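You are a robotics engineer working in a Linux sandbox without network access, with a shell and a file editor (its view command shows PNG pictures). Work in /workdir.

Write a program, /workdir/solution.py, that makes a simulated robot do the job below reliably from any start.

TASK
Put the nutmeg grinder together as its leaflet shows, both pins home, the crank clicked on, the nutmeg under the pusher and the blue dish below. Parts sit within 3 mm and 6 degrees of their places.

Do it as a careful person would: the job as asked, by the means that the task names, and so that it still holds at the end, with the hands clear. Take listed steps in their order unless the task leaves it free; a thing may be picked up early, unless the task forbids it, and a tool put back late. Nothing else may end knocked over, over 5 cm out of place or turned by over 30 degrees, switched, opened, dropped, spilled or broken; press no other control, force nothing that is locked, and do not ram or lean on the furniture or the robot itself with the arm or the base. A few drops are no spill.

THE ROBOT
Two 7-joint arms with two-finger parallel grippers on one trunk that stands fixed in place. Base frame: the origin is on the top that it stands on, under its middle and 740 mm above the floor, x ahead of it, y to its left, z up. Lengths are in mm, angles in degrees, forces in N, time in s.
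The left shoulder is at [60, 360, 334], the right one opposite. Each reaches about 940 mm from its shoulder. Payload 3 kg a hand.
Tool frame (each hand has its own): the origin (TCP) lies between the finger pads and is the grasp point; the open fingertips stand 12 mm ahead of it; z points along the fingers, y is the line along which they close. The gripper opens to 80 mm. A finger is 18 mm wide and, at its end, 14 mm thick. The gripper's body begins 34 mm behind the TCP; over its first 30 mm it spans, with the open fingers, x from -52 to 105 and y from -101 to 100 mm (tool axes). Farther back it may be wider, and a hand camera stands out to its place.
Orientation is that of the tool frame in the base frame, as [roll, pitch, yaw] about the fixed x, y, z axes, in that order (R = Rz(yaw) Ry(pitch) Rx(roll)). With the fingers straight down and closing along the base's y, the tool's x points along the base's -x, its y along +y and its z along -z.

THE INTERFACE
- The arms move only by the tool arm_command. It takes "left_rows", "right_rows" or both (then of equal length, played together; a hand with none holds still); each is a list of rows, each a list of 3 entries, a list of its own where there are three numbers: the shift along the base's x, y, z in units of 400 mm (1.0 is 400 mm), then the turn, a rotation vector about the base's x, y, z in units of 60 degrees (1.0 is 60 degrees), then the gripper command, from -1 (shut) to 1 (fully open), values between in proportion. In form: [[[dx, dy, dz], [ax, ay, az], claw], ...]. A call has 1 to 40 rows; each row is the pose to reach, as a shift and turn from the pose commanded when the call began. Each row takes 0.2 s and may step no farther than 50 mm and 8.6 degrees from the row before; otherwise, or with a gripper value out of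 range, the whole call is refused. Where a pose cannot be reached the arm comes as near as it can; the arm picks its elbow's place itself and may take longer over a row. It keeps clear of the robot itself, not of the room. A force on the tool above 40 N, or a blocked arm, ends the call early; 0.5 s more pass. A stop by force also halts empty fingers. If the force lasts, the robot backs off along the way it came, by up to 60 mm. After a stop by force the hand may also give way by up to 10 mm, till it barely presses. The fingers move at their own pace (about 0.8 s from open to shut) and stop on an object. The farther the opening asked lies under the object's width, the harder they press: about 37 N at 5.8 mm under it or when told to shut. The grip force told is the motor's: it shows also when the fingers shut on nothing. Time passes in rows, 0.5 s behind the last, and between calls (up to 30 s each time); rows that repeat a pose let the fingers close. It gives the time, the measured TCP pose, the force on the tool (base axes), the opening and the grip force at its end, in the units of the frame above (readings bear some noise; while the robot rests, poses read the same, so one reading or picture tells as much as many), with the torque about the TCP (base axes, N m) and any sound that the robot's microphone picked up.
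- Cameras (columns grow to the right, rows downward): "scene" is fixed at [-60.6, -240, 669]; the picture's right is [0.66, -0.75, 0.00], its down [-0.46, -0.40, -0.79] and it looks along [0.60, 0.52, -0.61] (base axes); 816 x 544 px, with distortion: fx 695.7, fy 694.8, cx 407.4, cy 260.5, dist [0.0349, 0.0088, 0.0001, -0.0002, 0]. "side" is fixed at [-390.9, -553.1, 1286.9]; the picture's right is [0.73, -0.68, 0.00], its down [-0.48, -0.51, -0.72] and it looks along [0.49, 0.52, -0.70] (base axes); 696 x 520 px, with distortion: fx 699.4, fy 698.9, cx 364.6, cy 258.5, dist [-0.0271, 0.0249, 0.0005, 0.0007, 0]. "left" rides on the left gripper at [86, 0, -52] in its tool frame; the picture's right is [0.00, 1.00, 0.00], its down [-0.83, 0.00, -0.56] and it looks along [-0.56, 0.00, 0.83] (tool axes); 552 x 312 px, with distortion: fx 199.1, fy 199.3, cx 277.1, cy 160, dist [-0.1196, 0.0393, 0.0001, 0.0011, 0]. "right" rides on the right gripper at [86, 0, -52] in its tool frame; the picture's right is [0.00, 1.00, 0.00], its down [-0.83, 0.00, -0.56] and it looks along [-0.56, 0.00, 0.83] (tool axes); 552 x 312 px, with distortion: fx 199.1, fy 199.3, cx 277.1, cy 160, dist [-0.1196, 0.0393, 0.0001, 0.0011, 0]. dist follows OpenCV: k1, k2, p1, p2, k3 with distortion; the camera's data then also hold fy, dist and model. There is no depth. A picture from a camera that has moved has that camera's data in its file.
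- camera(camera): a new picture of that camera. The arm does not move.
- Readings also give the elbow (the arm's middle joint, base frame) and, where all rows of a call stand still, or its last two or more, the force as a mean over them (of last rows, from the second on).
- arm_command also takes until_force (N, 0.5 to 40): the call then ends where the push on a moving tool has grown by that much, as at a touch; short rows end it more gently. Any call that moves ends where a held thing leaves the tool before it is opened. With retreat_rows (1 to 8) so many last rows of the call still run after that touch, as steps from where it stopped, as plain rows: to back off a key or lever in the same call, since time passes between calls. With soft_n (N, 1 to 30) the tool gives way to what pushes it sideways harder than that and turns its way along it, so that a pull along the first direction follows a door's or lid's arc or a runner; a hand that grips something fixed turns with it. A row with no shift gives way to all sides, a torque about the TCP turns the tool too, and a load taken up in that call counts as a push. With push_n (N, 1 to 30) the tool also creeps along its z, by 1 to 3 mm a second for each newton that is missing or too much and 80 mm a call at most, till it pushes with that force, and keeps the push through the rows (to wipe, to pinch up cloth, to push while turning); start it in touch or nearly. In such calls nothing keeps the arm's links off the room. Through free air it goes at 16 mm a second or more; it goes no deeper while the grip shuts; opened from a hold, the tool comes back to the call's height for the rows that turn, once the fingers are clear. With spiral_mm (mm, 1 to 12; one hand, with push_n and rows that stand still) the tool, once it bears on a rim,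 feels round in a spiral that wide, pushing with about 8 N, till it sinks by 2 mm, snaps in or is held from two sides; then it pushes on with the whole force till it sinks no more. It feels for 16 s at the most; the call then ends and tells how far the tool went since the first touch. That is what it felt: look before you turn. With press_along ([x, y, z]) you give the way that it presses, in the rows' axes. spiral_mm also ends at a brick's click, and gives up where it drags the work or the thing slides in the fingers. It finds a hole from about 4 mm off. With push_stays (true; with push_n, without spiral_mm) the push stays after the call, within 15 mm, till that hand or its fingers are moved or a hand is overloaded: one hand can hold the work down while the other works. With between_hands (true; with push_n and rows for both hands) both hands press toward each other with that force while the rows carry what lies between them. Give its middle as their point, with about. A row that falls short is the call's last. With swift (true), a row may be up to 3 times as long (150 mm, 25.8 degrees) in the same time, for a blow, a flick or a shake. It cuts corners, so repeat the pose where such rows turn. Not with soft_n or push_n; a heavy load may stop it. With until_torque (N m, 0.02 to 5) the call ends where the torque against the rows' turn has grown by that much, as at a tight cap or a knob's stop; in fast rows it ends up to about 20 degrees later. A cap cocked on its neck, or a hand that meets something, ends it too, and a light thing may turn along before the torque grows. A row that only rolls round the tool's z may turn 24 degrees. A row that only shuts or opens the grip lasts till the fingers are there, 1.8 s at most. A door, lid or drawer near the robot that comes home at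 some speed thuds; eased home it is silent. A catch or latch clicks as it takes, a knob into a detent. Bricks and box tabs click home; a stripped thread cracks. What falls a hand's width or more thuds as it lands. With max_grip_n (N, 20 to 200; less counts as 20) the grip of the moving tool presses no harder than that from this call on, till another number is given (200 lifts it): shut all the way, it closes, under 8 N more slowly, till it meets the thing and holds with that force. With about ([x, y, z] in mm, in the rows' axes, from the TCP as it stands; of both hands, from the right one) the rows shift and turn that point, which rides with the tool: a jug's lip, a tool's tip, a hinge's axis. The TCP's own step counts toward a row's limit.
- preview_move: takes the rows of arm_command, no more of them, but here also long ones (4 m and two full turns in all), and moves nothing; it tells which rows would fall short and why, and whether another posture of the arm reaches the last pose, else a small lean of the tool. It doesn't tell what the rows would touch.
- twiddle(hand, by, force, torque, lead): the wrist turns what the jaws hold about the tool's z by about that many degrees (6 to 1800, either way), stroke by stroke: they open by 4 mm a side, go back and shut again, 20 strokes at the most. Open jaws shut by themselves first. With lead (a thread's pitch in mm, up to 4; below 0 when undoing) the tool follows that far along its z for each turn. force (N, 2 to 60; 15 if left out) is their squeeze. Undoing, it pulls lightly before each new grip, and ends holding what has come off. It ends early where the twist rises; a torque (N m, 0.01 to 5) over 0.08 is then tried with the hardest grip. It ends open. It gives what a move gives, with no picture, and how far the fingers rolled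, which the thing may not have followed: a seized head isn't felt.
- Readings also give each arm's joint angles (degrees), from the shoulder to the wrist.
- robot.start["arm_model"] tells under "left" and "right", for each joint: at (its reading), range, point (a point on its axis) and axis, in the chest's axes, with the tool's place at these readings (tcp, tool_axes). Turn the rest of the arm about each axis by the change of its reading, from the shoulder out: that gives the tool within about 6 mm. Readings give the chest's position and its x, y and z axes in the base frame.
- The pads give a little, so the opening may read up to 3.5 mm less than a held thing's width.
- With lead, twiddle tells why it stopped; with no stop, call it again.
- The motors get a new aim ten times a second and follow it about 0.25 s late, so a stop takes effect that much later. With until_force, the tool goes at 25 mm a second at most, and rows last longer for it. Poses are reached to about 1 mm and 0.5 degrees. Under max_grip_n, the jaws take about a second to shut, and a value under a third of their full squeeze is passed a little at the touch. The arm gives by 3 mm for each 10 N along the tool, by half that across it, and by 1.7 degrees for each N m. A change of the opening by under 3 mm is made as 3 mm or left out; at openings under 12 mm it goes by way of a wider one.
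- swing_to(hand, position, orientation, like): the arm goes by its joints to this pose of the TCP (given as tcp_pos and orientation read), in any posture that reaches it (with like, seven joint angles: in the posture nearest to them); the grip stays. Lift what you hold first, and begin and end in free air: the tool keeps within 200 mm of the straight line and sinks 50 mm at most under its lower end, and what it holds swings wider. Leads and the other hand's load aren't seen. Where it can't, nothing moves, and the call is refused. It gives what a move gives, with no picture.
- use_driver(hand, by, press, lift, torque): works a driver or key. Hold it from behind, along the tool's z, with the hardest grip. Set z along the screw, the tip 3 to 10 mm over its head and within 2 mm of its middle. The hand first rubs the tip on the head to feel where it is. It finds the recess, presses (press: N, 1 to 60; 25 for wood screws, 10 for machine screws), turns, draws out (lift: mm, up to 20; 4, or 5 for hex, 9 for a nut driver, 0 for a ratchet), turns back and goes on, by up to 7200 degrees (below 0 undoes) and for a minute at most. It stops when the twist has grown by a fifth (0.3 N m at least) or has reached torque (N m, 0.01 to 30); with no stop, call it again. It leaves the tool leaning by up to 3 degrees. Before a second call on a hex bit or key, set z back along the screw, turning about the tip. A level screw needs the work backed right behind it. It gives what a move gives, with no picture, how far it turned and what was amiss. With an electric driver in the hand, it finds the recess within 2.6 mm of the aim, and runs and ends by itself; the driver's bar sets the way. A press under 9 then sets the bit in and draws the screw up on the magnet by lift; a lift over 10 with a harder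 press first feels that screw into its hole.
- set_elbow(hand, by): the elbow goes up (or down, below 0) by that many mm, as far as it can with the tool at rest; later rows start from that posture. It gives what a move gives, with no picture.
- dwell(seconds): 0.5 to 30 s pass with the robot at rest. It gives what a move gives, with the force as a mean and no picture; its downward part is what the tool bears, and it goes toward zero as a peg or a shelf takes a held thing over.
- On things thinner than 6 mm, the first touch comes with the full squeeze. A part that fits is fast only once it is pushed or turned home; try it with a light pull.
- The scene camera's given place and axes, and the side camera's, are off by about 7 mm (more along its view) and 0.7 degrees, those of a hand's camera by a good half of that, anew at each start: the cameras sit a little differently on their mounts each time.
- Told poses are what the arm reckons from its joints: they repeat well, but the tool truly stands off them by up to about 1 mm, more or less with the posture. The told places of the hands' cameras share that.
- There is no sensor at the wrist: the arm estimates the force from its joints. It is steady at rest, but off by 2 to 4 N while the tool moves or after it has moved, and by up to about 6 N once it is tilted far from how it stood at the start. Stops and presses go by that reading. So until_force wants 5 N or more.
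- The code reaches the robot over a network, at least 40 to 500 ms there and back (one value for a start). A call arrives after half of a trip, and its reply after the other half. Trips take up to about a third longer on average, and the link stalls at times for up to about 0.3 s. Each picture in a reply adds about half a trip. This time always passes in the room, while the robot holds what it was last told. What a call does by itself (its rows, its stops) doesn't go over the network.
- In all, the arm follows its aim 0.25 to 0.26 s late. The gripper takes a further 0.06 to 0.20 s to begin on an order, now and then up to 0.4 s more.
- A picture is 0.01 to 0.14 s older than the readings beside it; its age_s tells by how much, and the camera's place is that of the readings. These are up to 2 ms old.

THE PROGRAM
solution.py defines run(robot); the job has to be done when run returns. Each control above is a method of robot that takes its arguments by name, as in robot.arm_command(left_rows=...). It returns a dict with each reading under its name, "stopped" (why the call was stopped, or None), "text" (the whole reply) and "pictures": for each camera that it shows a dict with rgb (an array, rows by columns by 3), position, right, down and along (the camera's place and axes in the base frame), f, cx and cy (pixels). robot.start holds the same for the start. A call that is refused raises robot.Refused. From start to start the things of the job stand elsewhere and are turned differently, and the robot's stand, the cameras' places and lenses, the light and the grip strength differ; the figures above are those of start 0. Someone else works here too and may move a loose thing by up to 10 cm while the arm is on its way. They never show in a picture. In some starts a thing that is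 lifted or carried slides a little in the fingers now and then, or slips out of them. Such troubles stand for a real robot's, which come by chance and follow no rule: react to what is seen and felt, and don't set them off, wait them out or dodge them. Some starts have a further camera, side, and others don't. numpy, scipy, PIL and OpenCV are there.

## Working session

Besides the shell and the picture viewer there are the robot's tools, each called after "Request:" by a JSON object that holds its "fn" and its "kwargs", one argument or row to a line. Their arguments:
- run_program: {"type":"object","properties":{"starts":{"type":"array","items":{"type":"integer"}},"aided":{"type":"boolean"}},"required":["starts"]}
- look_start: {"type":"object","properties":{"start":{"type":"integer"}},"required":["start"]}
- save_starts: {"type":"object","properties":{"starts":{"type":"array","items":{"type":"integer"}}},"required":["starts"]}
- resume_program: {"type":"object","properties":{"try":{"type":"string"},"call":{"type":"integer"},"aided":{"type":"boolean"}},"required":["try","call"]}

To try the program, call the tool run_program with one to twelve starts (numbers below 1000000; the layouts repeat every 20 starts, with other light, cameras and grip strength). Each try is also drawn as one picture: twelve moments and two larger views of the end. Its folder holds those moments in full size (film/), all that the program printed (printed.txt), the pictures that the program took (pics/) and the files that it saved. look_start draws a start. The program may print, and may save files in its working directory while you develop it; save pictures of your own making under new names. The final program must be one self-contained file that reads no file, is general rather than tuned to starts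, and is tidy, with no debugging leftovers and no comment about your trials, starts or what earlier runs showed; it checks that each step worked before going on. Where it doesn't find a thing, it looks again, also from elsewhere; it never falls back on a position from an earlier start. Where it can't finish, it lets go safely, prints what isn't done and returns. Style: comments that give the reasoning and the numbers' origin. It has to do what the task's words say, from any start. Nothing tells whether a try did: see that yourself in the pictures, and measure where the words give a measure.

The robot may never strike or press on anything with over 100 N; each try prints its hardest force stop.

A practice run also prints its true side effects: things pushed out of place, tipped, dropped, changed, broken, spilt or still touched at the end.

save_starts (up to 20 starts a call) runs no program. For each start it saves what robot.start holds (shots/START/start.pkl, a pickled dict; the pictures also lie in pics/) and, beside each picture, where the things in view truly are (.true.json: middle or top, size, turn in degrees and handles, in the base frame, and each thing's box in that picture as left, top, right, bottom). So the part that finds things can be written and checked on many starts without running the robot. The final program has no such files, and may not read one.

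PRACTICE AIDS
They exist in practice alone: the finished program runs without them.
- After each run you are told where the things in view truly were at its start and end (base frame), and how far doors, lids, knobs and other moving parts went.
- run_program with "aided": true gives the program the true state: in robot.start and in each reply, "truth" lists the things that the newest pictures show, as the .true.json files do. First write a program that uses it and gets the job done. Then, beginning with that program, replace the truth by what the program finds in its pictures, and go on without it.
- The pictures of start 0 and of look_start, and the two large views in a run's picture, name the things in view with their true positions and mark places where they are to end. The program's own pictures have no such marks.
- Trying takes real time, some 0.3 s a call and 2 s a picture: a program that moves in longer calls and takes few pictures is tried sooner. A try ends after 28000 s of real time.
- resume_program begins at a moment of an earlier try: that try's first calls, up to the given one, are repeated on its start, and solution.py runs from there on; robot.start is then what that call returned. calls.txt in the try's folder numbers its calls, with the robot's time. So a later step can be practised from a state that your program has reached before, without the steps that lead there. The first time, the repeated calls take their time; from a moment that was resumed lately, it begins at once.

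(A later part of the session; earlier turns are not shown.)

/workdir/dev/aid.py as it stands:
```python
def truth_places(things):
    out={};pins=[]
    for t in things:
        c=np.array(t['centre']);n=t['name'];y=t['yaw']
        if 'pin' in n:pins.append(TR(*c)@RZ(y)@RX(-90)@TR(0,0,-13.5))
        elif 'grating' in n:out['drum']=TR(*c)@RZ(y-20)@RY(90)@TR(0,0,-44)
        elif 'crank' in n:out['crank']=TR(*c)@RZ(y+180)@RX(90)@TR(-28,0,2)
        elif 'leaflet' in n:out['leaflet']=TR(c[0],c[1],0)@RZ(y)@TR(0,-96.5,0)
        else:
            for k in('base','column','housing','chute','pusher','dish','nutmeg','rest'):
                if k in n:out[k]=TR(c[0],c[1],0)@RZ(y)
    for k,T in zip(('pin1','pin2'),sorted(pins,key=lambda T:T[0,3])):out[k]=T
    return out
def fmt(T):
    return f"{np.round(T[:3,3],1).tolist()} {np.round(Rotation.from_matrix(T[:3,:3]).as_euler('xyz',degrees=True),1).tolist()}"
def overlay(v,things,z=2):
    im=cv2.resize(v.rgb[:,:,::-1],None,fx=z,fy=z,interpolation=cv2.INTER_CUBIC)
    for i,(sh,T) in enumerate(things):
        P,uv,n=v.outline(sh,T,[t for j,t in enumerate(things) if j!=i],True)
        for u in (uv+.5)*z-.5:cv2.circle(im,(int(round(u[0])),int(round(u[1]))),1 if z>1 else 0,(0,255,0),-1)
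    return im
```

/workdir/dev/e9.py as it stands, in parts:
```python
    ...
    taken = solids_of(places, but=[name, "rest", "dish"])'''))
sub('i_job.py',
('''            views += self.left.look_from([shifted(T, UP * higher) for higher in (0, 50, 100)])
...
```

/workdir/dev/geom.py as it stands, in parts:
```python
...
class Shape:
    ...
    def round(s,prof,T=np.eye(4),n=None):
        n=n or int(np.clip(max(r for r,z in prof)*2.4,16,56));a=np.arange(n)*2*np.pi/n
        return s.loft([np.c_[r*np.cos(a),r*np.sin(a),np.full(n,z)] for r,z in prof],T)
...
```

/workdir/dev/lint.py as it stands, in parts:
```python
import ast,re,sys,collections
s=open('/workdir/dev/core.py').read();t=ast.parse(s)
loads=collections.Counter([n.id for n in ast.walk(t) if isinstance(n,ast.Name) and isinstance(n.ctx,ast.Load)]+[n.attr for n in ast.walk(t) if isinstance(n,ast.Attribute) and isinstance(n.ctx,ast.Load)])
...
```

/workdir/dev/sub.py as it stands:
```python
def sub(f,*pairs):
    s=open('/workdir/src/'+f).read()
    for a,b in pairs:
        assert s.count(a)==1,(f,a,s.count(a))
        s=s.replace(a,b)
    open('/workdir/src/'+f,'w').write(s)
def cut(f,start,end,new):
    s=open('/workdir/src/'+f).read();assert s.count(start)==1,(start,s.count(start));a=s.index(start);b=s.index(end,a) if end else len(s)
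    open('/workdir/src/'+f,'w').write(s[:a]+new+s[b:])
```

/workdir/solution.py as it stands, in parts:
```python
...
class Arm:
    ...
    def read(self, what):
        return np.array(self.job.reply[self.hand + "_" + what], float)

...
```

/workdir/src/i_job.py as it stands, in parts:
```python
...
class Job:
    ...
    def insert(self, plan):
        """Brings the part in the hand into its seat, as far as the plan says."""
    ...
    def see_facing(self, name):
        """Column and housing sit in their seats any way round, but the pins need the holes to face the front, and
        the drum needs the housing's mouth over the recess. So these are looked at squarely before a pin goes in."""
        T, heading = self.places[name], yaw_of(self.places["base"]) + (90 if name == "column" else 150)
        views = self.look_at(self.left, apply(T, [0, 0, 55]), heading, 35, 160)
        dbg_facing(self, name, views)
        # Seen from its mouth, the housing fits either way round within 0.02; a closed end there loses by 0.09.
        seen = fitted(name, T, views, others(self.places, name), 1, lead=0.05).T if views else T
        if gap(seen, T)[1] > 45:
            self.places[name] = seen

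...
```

```bash
cd /workdir; cat > /tmp/e1.py <<'EOF'
import sys; sys.path.insert(0,'/workdir/dev')
from sub import *
sub('i_job.py',
('fits either way round within 0.02; a closed end there loses by 0.09.','fits either way round within 0.03; a closed end there loses by 0.09.'),
('1, lead=0.05)','1, lead=0.06)'))
EOF
python3 /tmp/e1.py; cp -r src bak/src_073; cat src/a_geom.py src/c_kin.py src/d_space.py
```

```text
"""Assembles the nutmeg grinder as its leaflet shows.

The hands' cameras find the parts by fitting models of their edges. Each step is planned with models of the
arms and of all that stands on the table, lined up by a picture that shows both the part and its seat, felt
home, and looked at afterwards. A step that fails is tried again, once all things have been looked at anew.
"""
from collections import namedtuple
from contextlib import suppress
from functools import lru_cache
from itertools import islice

import cv2
import numpy as np
from numpy.linalg import inv
from scipy.spatial.transform import Rotation

# ---------------------------------------------------------------------------
# Poses: 4x4 matrices, in mm and degrees
# ---------------------------------------------------------------------------


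def unit(v):
    v = np.asarray(v, float)
    return v / (np.linalg.norm(v, axis=-1, keepdims=True) + 1e-12)


def pose(p=(0, 0, 0), R=None):
    T = np.eye(4)
    T[:3, 3] = p
    if R is not None:
        T[:3, :3] = R
    return T


def twist(v):
    """The pose of a shift (first three numbers) and a rotation vector (last three)."""
    return pose(v[:3], Rotation.from_rotvec(np.array(v[3:], float), degrees=True).as_matrix())


def untwist(T):
    return np.r_[T[:3, 3], Rotation.from_matrix(T[:3, :3]).as_rotvec(degrees=True)]


def turn(axis, angle):
    """Turns about the x, y or z axis (0, 1, 2); an array of angles gives a stack of poses."""
    a = np.radians(angle)
    T = np.zeros(np.shape(a) + (4, 4)) + np.eye(4)
    i, j = (axis + 1) % 3, (axis + 2) % 3
    T[..., i, i] = T[..., j, j] = np.cos(a)
    T[..., j, i], T[..., i, j] = np.sin(a), -np.sin(a)
    return T


def RX(a):
    return turn(0, a)


def RY(a):
    return turn(1, a)


def RZ(a):
    return turn(2, a)


def TR(x, y, z):
    return pose((x, y, z))


def apply(T, P):
    return np.asarray(P) @ T[:3, :3].T + T[:3, 3]


def shifted(T, v):
    return pose(v) @ T


def yaw_of(T):
    return np.degrees(np.arctan2(T[1, 0], T[0, 0]))


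def angle_about(axis, u, v):
    """The angle (radians) from u to v about an axis that is square to both."""
    return np.arctan2((np.cross(u, v) * axis).sum(-1), (u * v).sum(-1))


def wrap(a, period=360):
    return (a + period / 2) % period - period / 2


def gap(A, B):
    """How far apart two poses are, in mm and in degrees."""
    d = untwist(inv(A) @ B)
    return np.linalg.norm(d[:3]), np.linalg.norm(d[3:])


def line(A, B, step=20.0, angle=5.0):
    """Poses on the straight way from A (left out) to B."""
    mm, deg = gap(A, B)
    n = max(1, int(np.ceil(max(mm / step, deg / angle))))
    spin = untwist(inv(A) @ B) * [0, 0, 0, 1, 1, 1]
    return [shifted(A @ twist(spin * k / n), (B[:3, 3] - A[:3, 3]) * k / n) for k in range(1, n + 1)]


EYE4 = np.eye(4)
UP = np.array([0, 0, 1.0])
DOWN = RY(180)      # the tool with its fingers down, closing along y, the camera on the -x side


# ---------------------------------------------------------------------------
# Arm kinematics
# ---------------------------------------------------------------------------

# Link lengths as robot.start["arm_model"] gives them: shoulder to elbow, the elbow's offset, elbow to
# wrist, the wrist's offset, and from there to the TCP.
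UPPER, CRANKED, FORE, WRIST, TOOL = 316.0, 82.5, 384.0, 88.0, 207.0
JOINT_ROOM = 2.0        # degrees that every planned pose keeps from the joints' ends
LINK_A, LINK_B = np.hypot(UPPER, CRANKED), np.hypot(FORE, CRANKED)


class Chain:
    """One arm's joints. Unless a swivel is asked for, poses are solved with joint 3 at zero, the elbow on top."""

    def __init__(self, start, hand):
        model = start["arm_model"][hand]
        self.shoulder = np.array(start["chest position"]) + model["point"][0]
        self.limits = np.array(model["range"], float)
        # The two arms are mirror images: their rolling joints count the opposite way.
        self.sign = float(np.sign(model["axis"][0][2]))

    def frames(self, q):
        """Frames of elbow, wrist (before and after its bend) and tool for a stack of joint readings."""
        q = np.asarray(q, float)
        s = self.sign
        elbow = (pose(self.shoulder) @ RZ(s * q[..., 0]) @ RY(q[..., 1]) @ RZ(s * q[..., 2])
                 @ TR(CRANKED, 0, UPPER))
        fore = elbow @ RY(q[..., 3]) @ TR(-CRANKED, 0, FORE) @ RZ(s * q[..., 4])
        wrist = fore @ RY(q[..., 5])
        tool = wrist @ TR(-WRIST, 0, TOOL) @ RZ(s * q[..., 6])
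        return elbow, fore, wrist, tool

    def solve(self, T, swivel=0):
        """Joint readings for a stack of tool poses, and the degrees left to the nearest joint's end. `swivel`
        turns the elbow aside, about the line from shoulder to wrist.

        Joint 7 is swept: each value fixes the wrist point, and so the forearm. Where the wrist's
        bending axis stands square to that forearm, the chain closes."""
        T = np.asarray(T, float).reshape(-1, 4, 4)
        sweep = np.linspace(*self.limits[6], 42)
        miss = self._close(T[:, None], sweep[None], swivel)[1]
        i, j = np.nonzero(miss[:, :-1] * miss[:, 1:] <= 0)
        q7 = sweep[j] + (sweep[1] - sweep[0]) * miss[i, j] / (miss[i, j] - miss[i, j + 1] + 1e-12)
        q = self._close(T[i], q7, swivel)[0]
        # The elbow is straight at 27 degrees (its two offsets), which ends the reach before its limit does.
        room = np.minimum(np.minimum(q - self.limits[:, 0], self.limits[:, 1] - q).min(1), q[:, 3] - 35)
        if not swivel:      # by rows alone, the arm would not roll its forearm over and bend its wrist backward
            room = np.minimum.reduce([room, 125 - np.abs(q[:, 4]), q[:, 5] - 5])
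        room = np.nan_to_num(room, nan=-99.0)
        rank = np.minimum(room - JOINT_ROOM * bool(swivel), 0) * 100 - np.abs(q[:, 4])
        best, left = np.zeros((len(T), 7)), np.full(len(T), -99.0)
        order = np.argsort(np.nan_to_num(rank, nan=-1e9))
        best[i[order]], left[i[order]] = q[order], room[order]
        return best, left

    def _close(self, T, q7, swivel):
        a = np.radians(self.sign * q7)[..., None]
        z = T[..., :3, 2] + 0 * a
        x = T[..., :3, 0] * np.cos(a) - T[..., :3, 1] * np.sin(a)
        y = T[..., :3, 1] * np.cos(a) + T[..., :3, 0] * np.sin(a)
        w = T[..., :3, 3] - TOOL * z + WRIST * x - self.shoulder
        d = np.linalg.norm(w, axis=-1)
        with np.errstate(invalid="ignore"):
            lift = np.arccos((d * d + LINK_A ** 2 - LINK_B ** 2) / (2 * d * LINK_A))
            bend = np.arccos((d * d - LINK_A ** 2 - LINK_B ** 2) / (2 * LINK_A * LINK_B))
        q1, q3 = np.arctan2(w[..., 1], w[..., 0]), 0 * d
        q2 = np.arccos(w[..., 2] / d) - lift - np.arctan2(CRANKED, UPPER)
        q4 = bend + np.arctan2(CRANKED, UPPER) + np.arctan2(CRANKED, FORE)
        upper, fore = (np.stack([np.sin(b) * np.cos(q1), np.sin(b) * np.sin(q1), np.cos(b)], -1) for b in (q2, q2 + q4))
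        side = np.stack([-np.sin(q1), np.cos(q1), 0 * q1], -1)
        if swivel:
            axis, b = unit(w), np.radians(swivel)
            upper, fore, side = (v + np.cross(axis, v * np.sin(b) + np.cross(axis, v) * (1 - np.cos(b)))
                                 for v in (upper, fore, side))
            # The upper arm may count as leaning forward or back; the way that needs less of joint 1 is taken.
            ahead = np.where(upper[..., :1] < 0, -1, 1)
            level = unit(np.cross(UP, upper)) * ahead
            q1, q2 = np.arctan2(-level[..., 0], level[..., 1]), ahead[..., 0] * np.arccos(upper[..., 2])
            q3 = angle_about(upper, level, side)
        s, q5, q6 = self.sign, angle_about(fore, side, y), angle_about(y, fore, z)
        q = np.degrees(np.stack([s * q1, q2, s * q3, q4, s * q5, q6, 0 * d], -1))
        q[..., 6] = q7
        return q, (fore * y).sum(-1)


# ---------------------------------------------------------------------------
# Clearance: the moving arm is a set of balls, what it may hit a set of blocks and cylinders
# ---------------------------------------------------------------------------


def skin(low, high, step, margin):
    """Balls of radius `margin` all over a block's surface."""
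    axes = [np.linspace(a, b, int(np.ceil(abs(b - a) / step)) + 1) for a, b in zip(low, high)]
    P = np.stack(np.meshgrid(*axes), -1).reshape(-1, 3)
    P = P[(np.isclose(P, low) | np.isclose(P, high)).any(1)]
    return np.c_[P, np.full(len(P), margin)]


def rod(a, b, radius, n):
    return np.c_[np.linspace(a, b, n), np.full(n, radius)]


def placed(T, balls):
    """Balls as they lie at each pose of a stack."""
    out = np.empty(T.shape[:-2] + balls.T.shape, np.float32)
    out[..., :3, :], out[..., 3, :] = T[..., :3, :3] @ balls.T[:3] + T[..., :3, 3:], balls.T[3]
    return np.swapaxes(out, -1, -2)


# The gripper's body narrows toward the fingers; the camera stands out on its +x side and a plug on its
# -x side. Each keeps 4 mm of air.
HAND = np.vstack([skin((-22, -101, -60), (22, 101, -34), 13, 4), rod((0, -78, -78), (0, 78, -78), 37, 9),
                  skin((-52, -16, -100), (-30, 16, -44), 14, 4),
                  skin((64, -21, -72), (105, 21, -34), 14, 4), rod((30, 0, -95), (70, 0, -65), 16, 4),
                  rod((0, 0, -120), (0, 0, -150), 52, 2), rod((30, 30, -135), (-30, 30, -135), 50, 3),
                  rod((30, -30, -135), (-30, -30, -135), 50, 3)])
WRIST_LINK = np.vstack([rod((-WRIST, 0, 50), (-WRIST, 0, -35), 58, 3), rod((-WRIST, 0, 0), (0, 0, 0), 62, 3)])
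FOREARM = np.vstack([rod((0, 0, -270), (0, 0, 0), 68, 6), rod((0, -65, -90), (0, -65, 0), 55, 3),
                     rod((0, 65, -90), (0, 65, 0), 55, 3)])
ELBOW = np.vstack([rod((0, -50, 0), (0, 50, 0), 72, 3), rod((-CRANKED, 0, -150), (-CRANKED, 0, -60), 70, 2)])
SHOULDER = np.vstack([rod((0, -55, 0), (0, 55, 0), 68, 3), rod((0, 0, 60), (0, 0, 110), 68, 2)])


@lru_cache(maxsize=200)
def finger_balls(width):
    """Fingers are 18 mm wide and 14 mm thick at the tip, and thicker toward the body."""
    half = np.vstack([skin((-9, width / 2, -8), (9, width / 2 + 14, 12), 7, 1),
                      skin((-10, width / 2 + 4, -34), (10, width / 2 + 24, -18), 10, 1.5)])
    return np.vstack([half, half * [1, -1, 1, 1]])


def load_balls(name, T):
    """A carried part, T being its pose in the tool frame."""
    return np.vstack([placed(T @ S, skin(-half, half, 14, 1)) for S, half, _ in SHAPES[name].solids])


def solids_of(places, but=()):
    return [(T @ S, half, is_round) for name, T in places.items() if name not in but
            for S, half, is_round in SHAPES[name].solids]


def distance(balls, solids, far=40.0, table=True):
    """The least distance (`far` at most) from each set of balls in a stack to the solids and the table."""
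    balls = np.ascontiguousarray(np.swapaxes(balls, 1, 2))
    P, radius = balls[:, :3], balls[:, 3:]
    low, high = (P - radius).min(2), (P + radius).max(2)
    least = np.minimum(low[:, 2], far) if table else np.full(len(balls), float(far))
    if solids:
        T, half = (np.array([solid[k] for solid in solids], np.float32) for k in (0, 1))
        extent = (np.abs(T[:, :3, :3]) @ half[..., None])[..., 0] + far
        near = ((low[:, None] < T[:, :3, 3] + extent) & (high[:, None] > T[:, :3, 3] - extent)).all(2)
        for k in np.nonzero(near.any(0))[0]:
            i = near[:, k]
            x, y, z = np.abs(T[k, :3, :3].T @ (P[i] - T[k, :3, 3:])).swapaxes(0, 1)
            if solids[k][2]:
                x, y = np.sqrt(x * x + y * y), 0 * y
            x, y, z = x - half[k, 0], y - half[k, 1], z - half[k, 2]
            inside = np.minimum(np.maximum(np.maximum(x, y), z), 0)
            outside = np.sqrt(np.maximum(x, 0) ** 2 + np.maximum(y, 0) ** 2 + np.maximum(z, 0) ** 2)
            least[i] = np.minimum(least[i], (outside + inside - radius[i, 0]).min(1))
    return least.astype(float)


def air_round(name, poses, places, far):
    """The air between a part, at each of some poses, and the other things."""
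    balls = placed(np.reshape(poses, (-1, 4, 4)), load_balls(name, EYE4))
    return distance(balls, solids_of(places, but=[name]), far, table=False)
```

```bash
cd /workdir; sed -n 1,330p src/h_plan.py
```

```text
# ---------------------------------------------------------------------------
# Planning: which hand takes a part how, and where the base has to stand for that
# ---------------------------------------------------------------------------

# The leaflet's steps 2 to 11: the part, what takes it, its pose on that, the way in, how deep it goes in,
# and how far short of home the hand may let go of it (a drum that sticks out farther tips in the housing's
# mouth). The pins come from the base's label side (-y).
Seat = namedtuple("Seat", "taker pose way depth shorts")
SEATS = {
    "column": Seat("base", TR(SOCKET_X, 0, 16), -UP, 23, (0,)),
    "pin1": Seat("base", TR(SOCKET_X, -22, 29) @ RX(-90), EYE4[1, :3], 49, (0, 8, 16)),
    "housing": Seat("column", TR(0, 0, 56.5), -UP, 23.5, (0,)),
    "pin2": Seat("housing", TR(0, -22, 10.5) @ RX(-90), EYE4[1, :3], 49, (0, 8, 16)),
    "drum": Seat("housing", TR(41, 0, AXLE_Z) @ RZ(180) @ RY(90), -EYE4[0, :3], 72, (19,)),
    "crank": Seat("housing", TR(-51.8, 0, AXLE_Z) @ RZ(90) @ RX(90), EYE4[0, :3], 17, (0,)),
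    "chute": Seat("housing", TR(0, 0, 81), -UP, 12, (0,)),
    "nutmeg": Seat("chute", TR(0, 0, -7.5), -UP, 50, (48,)),
    "pusher": Seat("chute", TR(0, 0, 13.5), -UP, 28.5, (11,)),
    "dish": Seat("base", TR(RECESS_X, 0, 12), -UP, 4, (0,)),
}
HANGING = TR(-51.8, 0, AXLE_Z) @ RY(90)     # the crank on the housing once it is let go
PUSHED = ("pin1", "pin2", "drum")           # these go the last of their way before the fingertips
BALL = TR(55.5, 0, -14)                     # the ball on the crank


def lean(heading, tilt):
    """The tool pointing down, turned about the upright, its fingers tilted toward its camera's side."""
    return RZ(heading) @ RY(tilt) @ DOWN


def grasps(frame, headings, width, best, ahead=0.0, most=65, cost=0):
    """Tool poses round a point of a part, which lies `ahead` of the TCP; the width there; what each costs."""
    return [(frame @ lean(heading, tilt) @ TR(0, 0, -ahead), width, cost + abs(tilt - best) / 15)
            for heading in headings for tilt in range(-most, most + 1, 5)]


# The points are high enough for the fingertips (12 to 15 mm under the TCP) to clear what is below.
GRASPS = {
    # Closing along the base, the pads bear its weight's lever; across it, it would swing between them.
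    "base": grasps(TR(SOCKET_X, 0, 32), (90, 270), 43.7, 0, most=20),
    "column": grasps(TR(0, 0, 70), SQUARE, 30, 10),
    "pin": grasps(RX(90) @ TR(0, -17.5, 8), (270,), 18, 35) + grasps(RX(90) @ TR(0, -17.5, 8), (90,), 18, -60),
    # The housing is taken by its collar or by its ends; where room is short, by one side of its ends.
    "housing": (grasps(TR(0, 0, 86), (0, 180), 45.2, 10) + grasps(TR(-2, 0, 79), (90, 270), 54, 10)
                + [grasp for y in (19, -19) for grasp in grasps(TR(-2, y, 71), (90, 270), 54, 0, most=15, cost=5)]),
    "drum": grasps(RY(-90) @ TR(17, 0, 1), (180,), 45.4, 35) + grasps(RY(-90) @ TR(17, 0, 1), (0,), 45.4, -20),
    # The crank is taken by its ball, with one finger's side against its arm (15.2 mm wide). Without that
    # backing it would turn in the fingers, and sit askew, when it is pressed on.
    "crank": [(RX(-90 * up) @ TR(55.5, up * (9.3 / np.cos(a) + 7.6 * np.tan(abs(a))), 0) @ lean(heading, np.degrees(a))
               @ TR(0, 0, -3.5), 27.6, abs(a * up * (180 - heading) / 90 - 0.2) * 4)
              for up in (1, -1) for heading in (90, 270) for a in np.radians(range(-42, 43, 6))],
    "chute": grasps(TR(0, 0, 32), SQUARE, 36, 5),
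    "nutmeg": grasps(TR(0, 0, 11), ROUND, 22, 0, 6, 30),
    # Held by its round knob, the pusher may turn in the fingers, so its square body is preferred.
    "pusher": grasps(TR(0, 0, 33), SQUARE, 27.5, 5) + grasps(TR(0, 0, 50), ROUND, 23, 5, 4, 50, cost=4),
    # Only near -31 degrees does the hand's camera clear the table and its body the drum, so steps are finer there.
    "dish": (grasps(TR(0, 0, 23.4), ROUND, 56, -20, 7, 40)
             + [(TR(0, 0, 23.4) @ lean(a, tilt) @ TR(0, 0, -7), 56, 0.8) for a in ROUND for tilt in (-31, -32)]),
}
GRASPS = {name: [grasp for grasp in sorted(table, key=lambda grasp: grasp[2])
                 if distance(placed(grasp[0][None], HAND), SHAPES[name].solids, table=False) > 0]
          for name, table in GRASPS.items()}


def pinches(point, width, axis):
    """Tool poses all round a point of a part, closing along its x, y or z (0, 1, 2). Near the table, the point
    has to lie toward the fingertips."""
    return [(TR(*point) @ (RZ(90), EYE4, RX(90))[axis] @ RY(angle) @ RZ(flip) @ TR(0, 0, -ahead), width, 3 + ahead / 8)
            for angle in range(0, 360, 10) for flip in (0, 180) for ahead in (0, 4, 8)]


# Just to be moved or stood up, a part can be taken wherever it has two faces in parallel.
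PINCHES = {
    "base": [], "nutmeg": [],
    "column": [((0, 0, z), 30, axis) for z in (70, 50) for axis in (0, 1)],
    "pin": [((0, 0, -11), 18, 0), ((0, 0, 30), 6, 0)],
    "housing": [((0, 0, z), width, axis) for z, width in ((86, 45.2), (10, 44)) for axis in (0, 1)]
    + [((-2, 0, z), 54, 0) for z in (79, 28)] + [((x, 0, AXLE_Z), 56.4, 1) for x in (14, -18)],
    "drum": [((0, 0, z), 45.4, 0) for z in (17, 36, 56)],
    "crank": [((0, 0, 11), 22, 2), ((55.5, 0, -11.6), 32.4, 2), ((0, 0, 11), 28, 1), ((0, 0, 16), 28, 0)]
    + [((55.5, 0, -14), 27.6, axis) for axis in (0, 1)],
    "chute": [((0, 0, z), 36, 0) for z in (32, 21)],
    "pusher": [((0, 0, z), 27.5, 0) for z in (30, 14)] + [((0, 0, 50), 23, 0)],
    "dish": [((0, 0, z), 56, 0) for z in (23.4, 18)],
}


def all_holds(name):
    """The grasps, and the pinches in which only the pads come near the part: poses, widths and costs."""
    solids = SHAPES[name].solids
    table = [hold for pinch in PINCHES[name] for hold in pinches(*pinch)
             if distance(placed(hold[0][None], np.vstack([HAND, finger_balls(hold[1] + 5)])), solids, table=False) > 0]
    return tuple(np.array(column) for column in zip(*GRASPS[name] + table))


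HOLDS = {name: all_holds(name) for name in GRASPS}

GOOD = 8.0                  # mm of air, or degrees of joint room, beyond which more is no use
GAPE, SLACKEN = 20.0, 10.0  # how much wider than a part the fingers stand to take it, and to let it go
BACK, LIFT = 40.0, 20.0     # mm of straight way before a grasp, and of straight lift after it

# Where a part is to be let go, the way in, the length of that way, and what this choice costs.
Goal = namedtuple("Goal", "pose way length cost seat short")
# `lying` is the part's pose as the grasp counts it.
Plan = namedtuple("Plan", "name worth margin arm grasp width lying goal")


def goals_for(name, places):
    seat = SEATS[name]
    way = places[seat.taker][:3, :3] @ seat.way
    # The crank goes on with its arm to either side, level or aslant; let go, it swings down.
    swung = [(side + a, abs(a) / 30) for a in (0, 20, -20, 40, -40, 60, -60) for side in (0, 180)]
    return [Goal(shifted(places[seat.taker] @ seat.pose @ RZ(a), -way * short), way, seat.depth - short,
                 cost + (short - seat.shorts[0]) / 4, seat.pose @ RZ(a), short)
            for a, cost in (swung if name == "crank" else [(0, 0)]) for short in seat.shorts]


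def goal_on_table(T):
    return Goal(T, -UP, 0.0, 0.0, None, 0)


def entry(goal):
    """The shift from a goal to where the free move ends and the way in begins."""
    return -goal.way * (goal.length + 12) + UP * 5 * (goal.way[2] < -0.5)


def margins(arm, stages, width, solids, swivel=0):
    """For each of many choices, the least margin over a move. Each stage is a stack of poses, and is joined
    to the first by a straight line."""
    least = np.where(stages[0][:, 2, 2] < -0.2, GOOD, -99.0)       # no hand gets under a part on a table
    for T in arm.barred:
        for poses in stages:
            alike = np.einsum("nij,ij->n", poses[:, :3, :3], T[:3, :3]) > 1 + 2 * np.cos(np.radians(7))
            least[alike & (np.linalg.norm(poses[:, :3, 3] - T[:3, 3], axis=1) < 15)] = -99
    postures = np.zeros((len(stages), len(least), 7))
    for q, poses in zip(postures, stages):
        k = np.nonzero(least > 0)[0]
        q[k], room = arm.chain.solve(poses[k], swivel)
        # On a straight line, the arm cannot change over to another posture of its forearm and wrist.
        steady = np.abs(q[k] - postures[0, k])[:, 3:].max(1, initial=0) < 40
        least[k] = np.minimum(least[k], np.where(steady, room - JOINT_ROOM + arm.daring, -99))
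    # Fingers have to come close to things, so a millimetre there counts as four.
    for q in postures:
        k = np.nonzero(least > 0)[0]
        least[k] = np.minimum(least[k], arm.clearance(q[k], width, solids, far=GOOD, fingers=4) + arm.daring)
    for poses in stages[1:] if len(least) else ():
        for part in np.linspace(0, 1, int(gap(stages[0][0], poses[0])[0] / 12) + 2)[1:-1]:
            k = np.nonzero(least > 0)[0]
            tool = stages[0][k] + part * (poses[k] - stages[0][k])
            least[k] = np.minimum(least[k], arm.hand_clearance(tool, width, solids, far=GOOD, fingers=4) + arm.daring)
    return least


def plan_takes(arm, T, width, solids):
    """For a stack of grasps, the margin, and the elbow's swivel that gives it; an odd posture counts a quarter."""
    stages = [T, T @ TR(0, 0, -BACK), TR(0, 0, LIFT) @ T]
    rated = np.array([margins(arm, stages, min(width + GAPE, 80), solids, swivel) / (4 if swivel else 1)
                      for swivel in arm.swivels])
    alone = distance(placed(T, finger_balls(width)), solids, 1, table=False) > 0     # nothing else between the fingers
    return np.where(alone, rated.max(0), -99), np.array(arm.swivels)[rated.argmax(0)]


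def laid_out(name):
    """How a part has to lie to be put in: as at first, but the crank on either side."""
    return LYING[name][:1 + (name == "crank")]


def is_laid_out(name, T):
    """Whether a part lies so, flat on the table or as it did on the rest."""
    levels = np.array([lying[2] for lying, _ in laid_out(name) + first_pose(name)])
    return (np.abs(alike_poses(name, T)[:, None, 2] - levels) < [0.06, 0.06, 0.06, 1]).all(2).any()


def aslant(T):
    """What grasps cost: a part is best taken with the fingers closing level, and not far from upright."""
    return 10 * np.abs(T[..., 2, 1]) + (1 + T[..., 2, 2])


def plan_move(arm, name, places, goals, enough=np.inf):
    """The best way for one hand to bring a part to one of the goals, or None. Cheap grasps are tried first.
    A part that has no place counts as lying wherever that suits the grasp."""
    if name in places and not is_laid_out(name, places[name]):
        return None
    table, alike = GRASPS[kind(name)], alike_poses(name, places[name]) if name in places else LYING[name][0][0][None]
    solids, best, known = solids_of(places, but=[name]) + arm.other.as_solids(arm.other.parked), None, {}
    for first in range(0, len(table), 24):
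        G, widths, costs = (np.array(column) for column in zip(*table[first:first + 24]))
        if best and (best.worth >= GOOD - costs[0] or best.margin >= enough):
            break
        for width in set(widths):
            for goal in goals:
                k = np.nonzero((widths == width) & (GOOD - costs - goal.cost > (best.worth if best else -99)))[0]
                T = goal.pose @ G[k]
                put = margins(arm, [T, pose(entry(goal)) @ T, T @ TR(0, 0, -BACK)], width + SLACKEN, solids)
                k, put = k[put > 0], put[put > 0]
                if not len(k):
                    continue
                T = (alike[:, None] @ G[k]).reshape(-1, 4, 4)
                # Symmetry brings the same tool pose up again and again, so each is rated once.
                keys = [S.round(2).tobytes() for S in T + 1000]
                new = list({key: i for i, key in enumerate(keys) if key not in known}.values())
                if new:
                    rated = (plan_takes(arm, T[new], width, solids)[0] if name in places else
                             distance(placed(T[new], HAND), [], GOOD))
                    known.update(zip([keys[i] for i in new], rated))
                margin = np.minimum(np.reshape([known[key] for key in keys], (len(alike), -1)), put)
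                worth = np.where(margin > 0, margin - costs[k] - goal.cost - aslant(T).reshape(margin.shape), -99)
                i, j = np.unravel_index(worth.argmax(), worth.shape)
                if worth[i, j] > (best.worth if best else -99):
                    best = Plan(name, worth[i, j], margin[i, j], arm, G[k[j]], width, alike[i], goal)
    return best


Push = namedtuple("Push", "worth margin arm pose opening way")
# The fingers' opening to push on the drum's rim. They may catch in its bore and would then drag the drum out
# again, so they open farther before they leave.
ON_RIM, OFF_RIM = 36.0, 46.0


def ranked(arm, poses, costs, margin, opening, way=None):
    return [Push(margin[k] - costs[k], margin[k], arm, poses[k], opening, way)
            for k in np.argsort(costs - margin) if margin[k] > 0]


def plan_pushes(arm, name, places, short):
    """All ways for a hand to push a pin or the drum home with the fingertips' leading edge, best first.

    On the drum's rim (radius 20 to 25 mm) the fingers stand apart, and the hand may roll about the drum.
    A pin is pushed 2 mm over its axis, with shut fingers or, where the housing is in the camera's way, with one
    finger of the open hand."""
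    seat, pushes = SEATS[name], []
    frame = (places[seat.taker] @ pose(seat.pose[:3, 3]) @ RZ(np.degrees(np.arctan2(seat.way[1], seat.way[0])))
             @ (EYE4 if name == "drum" else TR(-22, 0, 2)))
    solids = solids_of(places, but=[name]) + arm.other.as_solids(arm.other.parked)
    for opening, asides, cost in [(ON_RIM, (0,), 0)] if name == "drum" else [(0, (0,), 0), (80, (47, -47), 6)]:
        choices = [(frame @ RX(roll) @ lean(heading, side * tilt) @ TR(-9 * side, aside, -12),
                    cost + abs(roll) / 60 + abs(tilt - 40) / 20)
                   for roll in (range(-90, 91, 15) if name == "drum" else (0,)) for aside in asides
                   for heading, side in ((180, 1), (0, -1)) for tilt in range(8, 76, 3 if any(asides) else 6)]
        T, costs = (np.array(column) for column in zip(*choices))
        stages = [T, pose(-frame[:3, 0] * (short + 25)) @ T]
        pushes = pushes or ranked(arm, T, costs, margins(arm, stages, opening, solids), opening)
    return pushes


def plan_turns(arm, places, spin):
    """All ways for a hand to take the drum's rim (50.5 mm across) and turn it by the motion `spin`, best first."""
    middle = places["housing"] @ TR(43, 0, AXLE_Z)
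    choices = [(middle @ RX(roll) @ lean(heading, side * tilt), abs(roll) / 60 + abs(tilt - 35) / 20)
               for roll in range(-60, 61, 10) for heading, side in ((0, 1), (180, -1)) for tilt in range(15, 66, 5)]
    T, costs = (np.array(column) for column in zip(*choices))
    solids = solids_of(places, but=["drum"]) + arm.other.as_solids(arm.other.parked)
    stages = [S @ back for S in (T, spin @ T) for back in (EYE4, TR(0, 0, -BACK))]
    return ranked(arm, T, costs, margins(arm, stages, 50.5 + GAPE, solids), 50.5 + GAPE)


def best_of(plans):
    return max(filter(None, plans), key=lambda plan: plan.worth, default=None)


def backstop(arm, passed, pushes):
    """Of the pushes on the drum, the best beside the arm that holds the crank and passes these postures."""
    postures = arm.other.chain.solve([push.pose for push in pushes])[0]
    solids = [solid for q in passed for solid in arm.as_solids(q)]
    air = arm.other.clearance(postures, ON_RIM, solids, far=GOOD) + arm.daring
    return best_of(push._replace(worth=push.worth - max(push.margin - a, 0), margin=min(push.margin, a))
                   for push, a in zip(pushes, air) if a > 0)


def built_up_to(name, places):
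    """The places as they will be when it is this part's turn."""
    places = dict(places)
    for earlier, seat in list(SEATS.items())[:list(SEATS).index(name)]:
        places[earlier] = places[seat.taker] @ (HANGING if earlier == "crank" else seat.pose)
    return places


def with_push(plan, push):
    """A plan is only as good as the push that goes with it."""
    lost = push and max(plan.margin - push.margin, 0)
    return push and plan._replace(worth=plan.worth - lost, margin=plan.margin - lost)


def plan_step(arms, name, places, enough=np.inf):
    """The best plan for one of the leaflet's steps, or None. The first arm, which stands in front of the
    work, is preferred."""
    best, goals = None, goals_for(name, places)
    for arm, cost in zip(arms, (0, 3)):
        pushes = plan_pushes(arm.other, "drum", places, 0) if name == "crank" else None
        for some in [goals] if pushes is None else [[goal] for goal in goals if pushes]:
            if best and (best.worth >= GOOD - cost - some[0].cost or best.margin >= enough):
                break
            plan = plan_move(arm, name, places, some, enough)
            if plan and pushes:
                T = plan.goal.pose @ plan.grasp
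                plan = with_push(plan, backstop(arm, arm.chain.solve([T, shifted(T, entry(plan.goal))])[0], pushes))
            best = best_of([best, plan and plan._replace(worth=plan.worth - cost)])
    if best and name in PUSHED:
        pushes = [push for arm in arms for push in plan_pushes(arm, name, places, best.goal.short + 2)]
        return with_push(best, best_of(pushes))
    return best


LOOSE = ("column", "housing", "crank", "chute", "nutmeg", "pusher", "dish")     # these stand on the bare table
HARDEST_FIRST = ("pin1", "pin2", "dish", "crank", "drum", "housing", "column", "chute", "pusher", "nutmeg")
UNDOABLE, ONE_MOVE = 50.0, 4.0      # what it costs if a step can't be done, and to move a part once more


def without(places, names):
    return {name: T for name, T in places.items() if name not in names}


def has_air(name, poses, places):
    return air_round(name, poses, places, 11) > 10


def table_corner(places):
    """The x and y to which the table surely reaches on its two open sides, ahead and to the right. Its edges run
    along the base's axes, and lie beyond the feet of the rest and the leaflet and the middles of the parts."""
    P = np.vstack([apply(T, SHAPES[name].tri.reshape(-1, 3) if name in ("rest", "leaflet") else np.zeros((1, 3)))
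                   for name, T in places.items() if name in ("rest", "leaflet", *LOOSE)])
    return P[P[:, 2] < 12, 0].max(), P[P[:, 2] < 12, 1].min()


def table_spots(name, places, yaws, step, lying=EYE4):
    """Poses of a part all over the table before the leaflet, on a grid through its present place."""
    (x, y), (far, near) = np.round(places[name][:2, 3]) % step, table_corner(places)
    inset = {"base": 60, "drum": 45, "crank": 40, "pin": 35, "nutmeg": 60}.get(kind(name), 25)    # a nutmeg may roll
```

```bash
cd /workdir; sed -n 331,600p src/h_plan.py
```

```text
    return np.array([TR(i, j, 0) @ RZ(yaw) @ lying for i in np.arange(x, far - inset, step) if i > 190
                     for j in np.arange(y, places["leaflet"][1, 3], step) if j > near + inset for yaw in yaws])


def lack(arms, names, places, floor=UNDOABLE, undoable=UNDOABLE):
    """What these steps lack of a fair margin, summed up. The sum ends once it has passed `floor`."""
    total = 0.0
    for name in sorted(names, key=HARDEST_FIRST.index):
        if total >= floor:
            break
        plan = plan_step(arms, name, built_up_to(name, places), enough=3)
        # The dish goes in close under the housing wherever the base stands.
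        total += max((1 if name == "dish" else 3) - plan.margin, 0) if plan else undoable
    return total


def rate_holds(arm, name, T, places, among=True, taking=True):
    """For each hold on a part at T, the margin with which a hand takes it or lets it go, and the alike pose that
    gives this margin."""
    G, widths, _ = HOLDS[kind(name)]
    solids, alike = solids_of(places, but=[name]) + arm.other.as_solids(arm.other.parked), alike_poses(name, T)
    tool = alike[:, None] @ G
    usable = among & (np.abs(tool[..., 2, 1]) < 0.4) & (tool[..., 2, 2] < -0.2) & (tool[..., 2, 3] > 12)
    margin = np.full(usable.shape, -99.0)
    for width in set(widths[usable.any(0)]):
        k = usable & (widths == width)
        # Symmetry brings the same tool pose up again and again, so each is rated once.
        _, first, again = np.unique((tool[k].reshape(-1, 16) + 1000).round(2), True, True, axis=0)
        S = tool[k][first]
        rated = (plan_takes(arm, S, width, solids)[0] if taking else
                 margins(arm, [S, TR(0, 0, 17) @ S, S @ TR(0, 0, -BACK)], width + SLACKEN, solids))
        margin[k] = rated[again.ravel()]
    best = (margin - aslant(tool) * (margin > 0) / 99).argmax(0)
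    return margin[best, np.arange(len(G))], alike[best]


def plan_shifts(arms, name, spots, places):
    """Yields how a part is moved, for each of the spots on the table that it can be moved to."""
    G, widths, costs = HOLDS[kind(name)]
    takes = [(arm, *rate_holds(arm, name, places[name], places)) for arm in arms]
    for T in spots:
        for arm, take, lying in takes if has_air(name, T, places)[0] else ():
            put, there = rate_holds(arm, name, T, places, take > 0, False)
            margin = np.minimum(take, put)
            worth = np.where(margin > 0, margin - costs - aslant(lying @ G) - aslant(there @ G), -99)
            k = worth.argmax()
            if margin[k] > 0:
                yield Plan(name, worth[k], margin[k], arm, G[k], widths[k], lying[k], goal_on_table(there[k]))
                break


def plan_shift(arms, name, T, places):
    return next(plan_shifts(arms, name, [T], places), None)


# Let go in these poses, a dish that lay upside down and a crank that lay on its hub fall over to the better.
TIPPING = {"dish": laid("dish", (RX(100), 360)), "crank": laid("crank", (RX(-110), 360), (RX(110), 360))}


def unease(arms, spots):
    """The left hand is most at ease some 450 mm from its shoulder."""
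    return np.abs(np.linalg.norm(spots[:, :2, 3] - arms[0].chain.shoulder[:2], axis=1) - 450) / 3


def plan_stopover(arms, name, spots, goals, places):
    """No one hold brings the part to any of the goals. So it is first laid down, turned or tipped, on a roomy one
    of the spots, where it can be taken with a hold that does; if need be, twice."""
    roomy = []
    for T in spots[np.argsort(unease(arms, spots) - air_round(name, spots, without(places, ["rest"]), 90))]:
        if len(roomy) < 4 and all(gap(T, other)[0] > 80 for other in roomy):
            roomy.append(T)
    poses = np.array([pose(T[:3, 3] * [1, 1, 0]) @ RZ(yaw) @ lying for T in roomy
                      for lying, period in LYING[name] + TIPPING.get(name, []) for yaw in range(0, period, 30)])
    poses = poses[has_air(name, poses, places)]
    rated = np.array([rate_holds(arms[0], name, T, places)[0] for T in poses])
    onward = np.max([rate_holds(arms[0], name, T, places, taking=False)[0] for T in goals], 0)
    for _ in range(2):
        worth = np.minimum(rated, onward).max(1)
        plan = next(plan_shifts(arms, name, poses[np.argsort(-worth)[:(worth > 0).sum()]], places), None)
        if plan:
            return plan
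        onward = np.minimum(rated, worth[:, None]).max(0)
    return None


def plan_site(arms, places):
    """Where the base should stand, or None if it may stay. Drum and crank come from its two ends and the pins
    from its front, so the leaflet is best behind it. Loose parts can be cleared away, at a cost."""
    base, front, bare = places["base"], yaw_of(places["leaflet"]), without(places, LOOSE)
    sites = table_spots("base", places, front + np.arange(-45, 46, 15), 20)
    sites = sites[has_air("base", sites, bare)]
    costs = (ONE_MOVE * (1 + sum(~has_air("base", sites, {name: places[name]}) for name in LOOSE))
             + [gap(T, base)[0] / 100 + abs(wrap(yaw_of(T) - front)) / 30 for T in sites])
    best, least = None, UNDOABLE
    for tries, (cost, T) in enumerate([(0.0, base)] + sorted(zip(costs, sites), key=lambda site: site[0])):
        if cost >= least - 1 or (tries > 60 and least < UNDOABLE):
            break
        cost += lack(arms, SEATS, {**bare, "base": T}, least - cost)
        if cost < least and (T is base or plan_shift(arms, "base", T, bare)):
            covered = [name for name in LOOSE if not has_air("base", T, {name: places[name]})[0]]
            cost += lack(arms, SEATS, {**without(places, covered), "base": T}, least - cost, ONE_MOVE)
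            if cost < least:
                best, least = None if T is base else T, cost
    return best


def blockers(doable, places, loose):
    """The fewest loose parts that must go elsewhere for something to become doable; None if that won't do."""
    gone = list(loose)
    if not doable(without(places, gone)):
        return None
    for name in loose:
        if doable(without(places, set(gone) - {name})):
            gone.remove(name)
    return gone


def plan_aside(arms, doable, places, steps, site):
    """A move of a loose part that brings something nearer to being doable, and spoils none of the steps that
    are left, for which the base will stand on `site`; or None."""
    gone = blockers(doable, places, sorted(steps, key=lambda name: name in LOOSE)) or []
    for name in gone:
        def can_be_taken(places):
            return any(rate_holds(arm, name, places[name], places)[0].max() > 0 for arm in arms)

        def can_follow(step, T):
            later = {**without(places, gone), name: T, "base": site}
            return lack(arms, [step], without(later, [name] if T is None else [])) < UNDOABLE

        def will_do(T):
            return (can_follow(name, T) and doable({**without(places, gone), name: T})
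                    and all(can_follow(step, T) for step in kept))

        if not can_be_taken(places):
            plan = plan_aside(arms, can_be_taken, places, [step for step in steps if step != name], site)
            if plan:
                return plan
            continue
        spots = np.vstack([table_spots(name, places, range(0, period, 45), 30, lying)
                           for lying, period in laid_out(name)])
        spots = spots[has_air(name, spots, places) & has_air(name, spots, {"base": site})]
        # The tower needs 150 mm round it. A little chance keeps the tries from crowding on one place.
        crowding = np.maximum(150 - np.linalg.norm(spots[:, :3, 3] - apply(site, [SOCKET_X, 0, 0]), axis=1), 0)
        costs = unease(arms, spots) + crowding + 60 * np.random.default_rng(0).random(len(spots))
        kept = [step for step in steps if step == name or can_follow(step, None)]
        spots = spots[np.argsort(costs)[:250]]
        plan = next((plan for plan in plan_shifts(arms, name, spots, places) if will_do(plan.goal.pose)), None)
        goals = [] if plan else list(islice(filter(will_do, spots), 8))
        plan = plan_stopover(arms, name, spots, goals, places) if goals else plan
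        if plan:
            return plan
    return None


NUDGE = 70.0    # mm; so far from the tower, a hand gets at any part


def ways_out(arms, name, places):
    """The directions in which a part is free to slide, each with what it gains: room, and above all a hold."""
    T, (far, near) = places[name], table_corner(places)
    for way in RZ(np.arange(0, 360, 20))[:, :3, 0]:
        air = air_round(name, [shifted(T, way * k + UP) for k in (0, 20, 45, NUDGE)], places, 80)
        x, y, _ = middle_of(name, T) + way * NUDGE
        if air[1:].min() > min(air[0], 0) - 1 and x < far - 25 and y > near + 25:
            there = shifted(T, way * NUDGE)
            margin = max(rate_holds(arm, name, there, places)[0].max() for arm in arms)
            if margin > 0 or air[-1] > air[0] + 20:
                yield way, air[-1] / 8 + (20 + 2 * margin if margin > 0 else -unease(arms, there[None])[0] / 2)


def plan_nudges(arm, name, places, ways):
    """How the shut fingers can slide a part in one of these directions. They come down 20 mm behind it, since their
    tips measure 17 mm from the middle to a corner, and pass 3 mm over the table, the rest or the base's plate."""
    T, pushes = places[name], []
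    solids = solids_of(places, but=[name]) + arm.other.as_solids(arm.other.parked)
    middle = middle_of(name, T)
    points = apply(T, SHAPES[name].edges[:, :3]) - middle
    for way, gain in ways:
        behind = middle * [1, 1, 0] + way * ((points @ way)[np.abs(points @ np.cross(UP, way)) < 17].min() - 20)
        choices = [(pose(behind + UP * (floor + 3 + 9 * abs(np.sin(np.radians(tilt))))) @ lean(heading, tilt)
                    @ TR(0, 0, -12), floor / 4 + abs(tilt) / 30 - gain)
                   for floor in (0, 10, 16) if floor < middle[2] for heading in ROUND for tilt in range(-24, 68, 13)]
        S, costs = (np.array(column) for column in zip(*choices))
        stages = [S, S @ TR(0, 0, -BACK), pose(way * (NUDGE + 5)) @ S, pose(way * (NUDGE + 5)) @ S @ TR(0, 0, -BACK)]
        margin = np.minimum(margins(arm, stages, 0, solids), margins(arm, stages[:2], 0, solids_of({name: T})))
        pushes += ranked(arm, S, costs, margin, 0, way)
    return pushes


def has_lane(base, shift, places):
    """Whether the base can slide by a shift past these things, and stands clear of them afterwards."""
    air = air_round("base", [shifted(base, shift * part) for part in np.linspace(0, 1, 6)], places, 20)
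    return bool(air[1:].min() > min(air[0], 0) - 1 and air[-1] > 5)


def better_sites(arms, built, stuck, places):
    """Shifts of the grinder as it stands that free the parts that are stuck, and leave room for the steps to come.
    Each comes with what it gains: air to slide those parts out, and above all a hold on them."""
    def grinder_at(shift):
        return {name: shifted(places[name], shift) for name in built}

    def freedom(grinder):
        return sum(air_round(name, places[name], grinder, 100)[0] / 4
                   + 30 * any(rate_holds(arm, name, places[name], {**fixed, **grinder})[0].max() > 0 for arm in arms)
                   for name in stuck)

    def lacking(grinder):
        return lack(arms, steps, {**without(fixed, steps), **grinder})

    base, (far, near) = places["base"], table_corner(places)
    steps, loose = [name for name in SEATS if name not in built], set(LOOSE) - {*built, *stuck}
    fixed = without(places, [*built, *loose])
    now, hopeless = freedom(grinder_at(0 * UP)), lacking(grinder_at(0 * UP)) >= UNDOABLE
    for shift in (way * length for length in range(30, 181, 30) for way in RZ(np.arange(0, 360, 30))[:, :3, 0]):
        x, y, _ = base[:3, 3] + shift
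        if x < far - 60 and y > near + 60 and has_lane(base, shift, fixed):
            gain = freedom(grinder_at(shift)) - now
            cost = lacking(grinder_at(shift)) if gain > 3 or hopeless else UNDOABLE
            if cost < UNDOABLE:
                moves = sum(not has_lane(base, shift, {name: places[name]}) for name in loose)
                yield shift, gain - cost - ONE_MOVE * moves - np.linalg.norm(shift) / 30


def plan_drags(arm, handle, built, places, sites):
    """How a hand can shift the grinder to one of the sites, holding it by the part `handle`."""
    other, pushes = arm.other.as_solids(arm.other.parked), []
    for width in {width for _, width, _ in GRASPS[handle]}:
        T, costs = map(np.array, zip(*((places[handle] @ G, cost) for G, w, cost in GRASPS[handle] if w == width)))
        take = margins(arm, [T, T @ TR(0, 0, -BACK)], width + GAPE, solids_of(places, but=[handle]) + other)
        for shift, gain in sites:
            stages = [T, pose(shift) @ T, pose(shift) @ T @ TR(0, 0, -BACK)]
            put = margins(arm, stages, width + GAPE, solids_of(places, but=built) + other)
            pushes += ranked(arm, T, costs - gain, np.minimum(take, put), width + GAPE, shift)
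    return pushes


# The hand camera in the tool frame, as the robot's description gives it.
CAMERA = TR(86, 0, -52) @ RY(-34) @ RZ(90)


def plan_views(arm, places, point, heading, slope, reach):
    """The best tool poses from which the camera sees a point, from about `reach` mm away, looking along `heading`
    and `slope` degrees downward. The point lies above the picture's middle, clear of the fingers."""
    choices = [(pose(point) @ RZ(heading + turned) @ RY(90 + min(slope + steeper, 90)) @ RZ(roll - 90)
                @ TR(0, 0, -reach - farther) @ RX(-10) @ inv(CAMERA),
                abs(turned) / 12 + steeper / 8 + farther / 25 + abs(roll) / 200)
               for turned in (0, -20, 20, -45, 45) for steeper in (0, 12, 25) for farther in (0, 40, 90)
               for roll in range(-180, 180, 45)]
    T, costs = (np.array(column) for column in zip(*choices))
    q, room = arm.chain.solve(T)
    k = np.nonzero(room > JOINT_ROOM + 3)[0]
    solids = solids_of(places, but=[arm.load]) + arm.other.as_solids()
    air = arm.clearance(q[k], 80, solids, arm.load_balls(), 25)
    k, air = k[air > 10], air[air > 10]
    return T[k[np.argsort(costs[k] - air / 5)[:3]]]
```

```bash
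cd /workdir; FINAL=1 python3 dev/build.py; cp solution.py bak/final_074.py; wc -l solution.py; grep -n -i "dbg\|truth\|open(\|pickle\|\.json\|imwrite\|self\.calls\|fmt(\|trial\|start [0-9]\|earlier run\|TODO\|debug" solution.py; python3 -m pyflakes solution.py 2>&1 | head; python3 -c "
import ast,time;t=time.time();ast.parse(open('solution.py').read());import solution;print('import ok',round(time.time()-t,1))"; grep -n "print(" solution.py; cat dev/build.py
```

```text
2587 solution.py
python3.13: No module named pyflakes
import ok 1.1
2538:                print(f"{what}: {trouble}")
2586:        print(f"Not finished: {trouble}. Still to be put in: {', '.join(job.steps_left()) or 'nothing'}.")
import sys,glob,os,re
os.chdir('/workdir')
s=''.join(open(p).read() for p in sorted(glob.glob('src/*.py')))
clean=re.sub(r"(?m)^ *dbg\w*\(.*\n","",s)
open('dev/core.py','w').write(clean)
if os.environ.get('FINAL'):open('solution.py','w').write(clean)
else:open('solution.py','w').write(s+''.join('\n\n'+open(e).read() for e in ['dev/aid.py','dev/dbg.py']+sys.argv[1:]))
```

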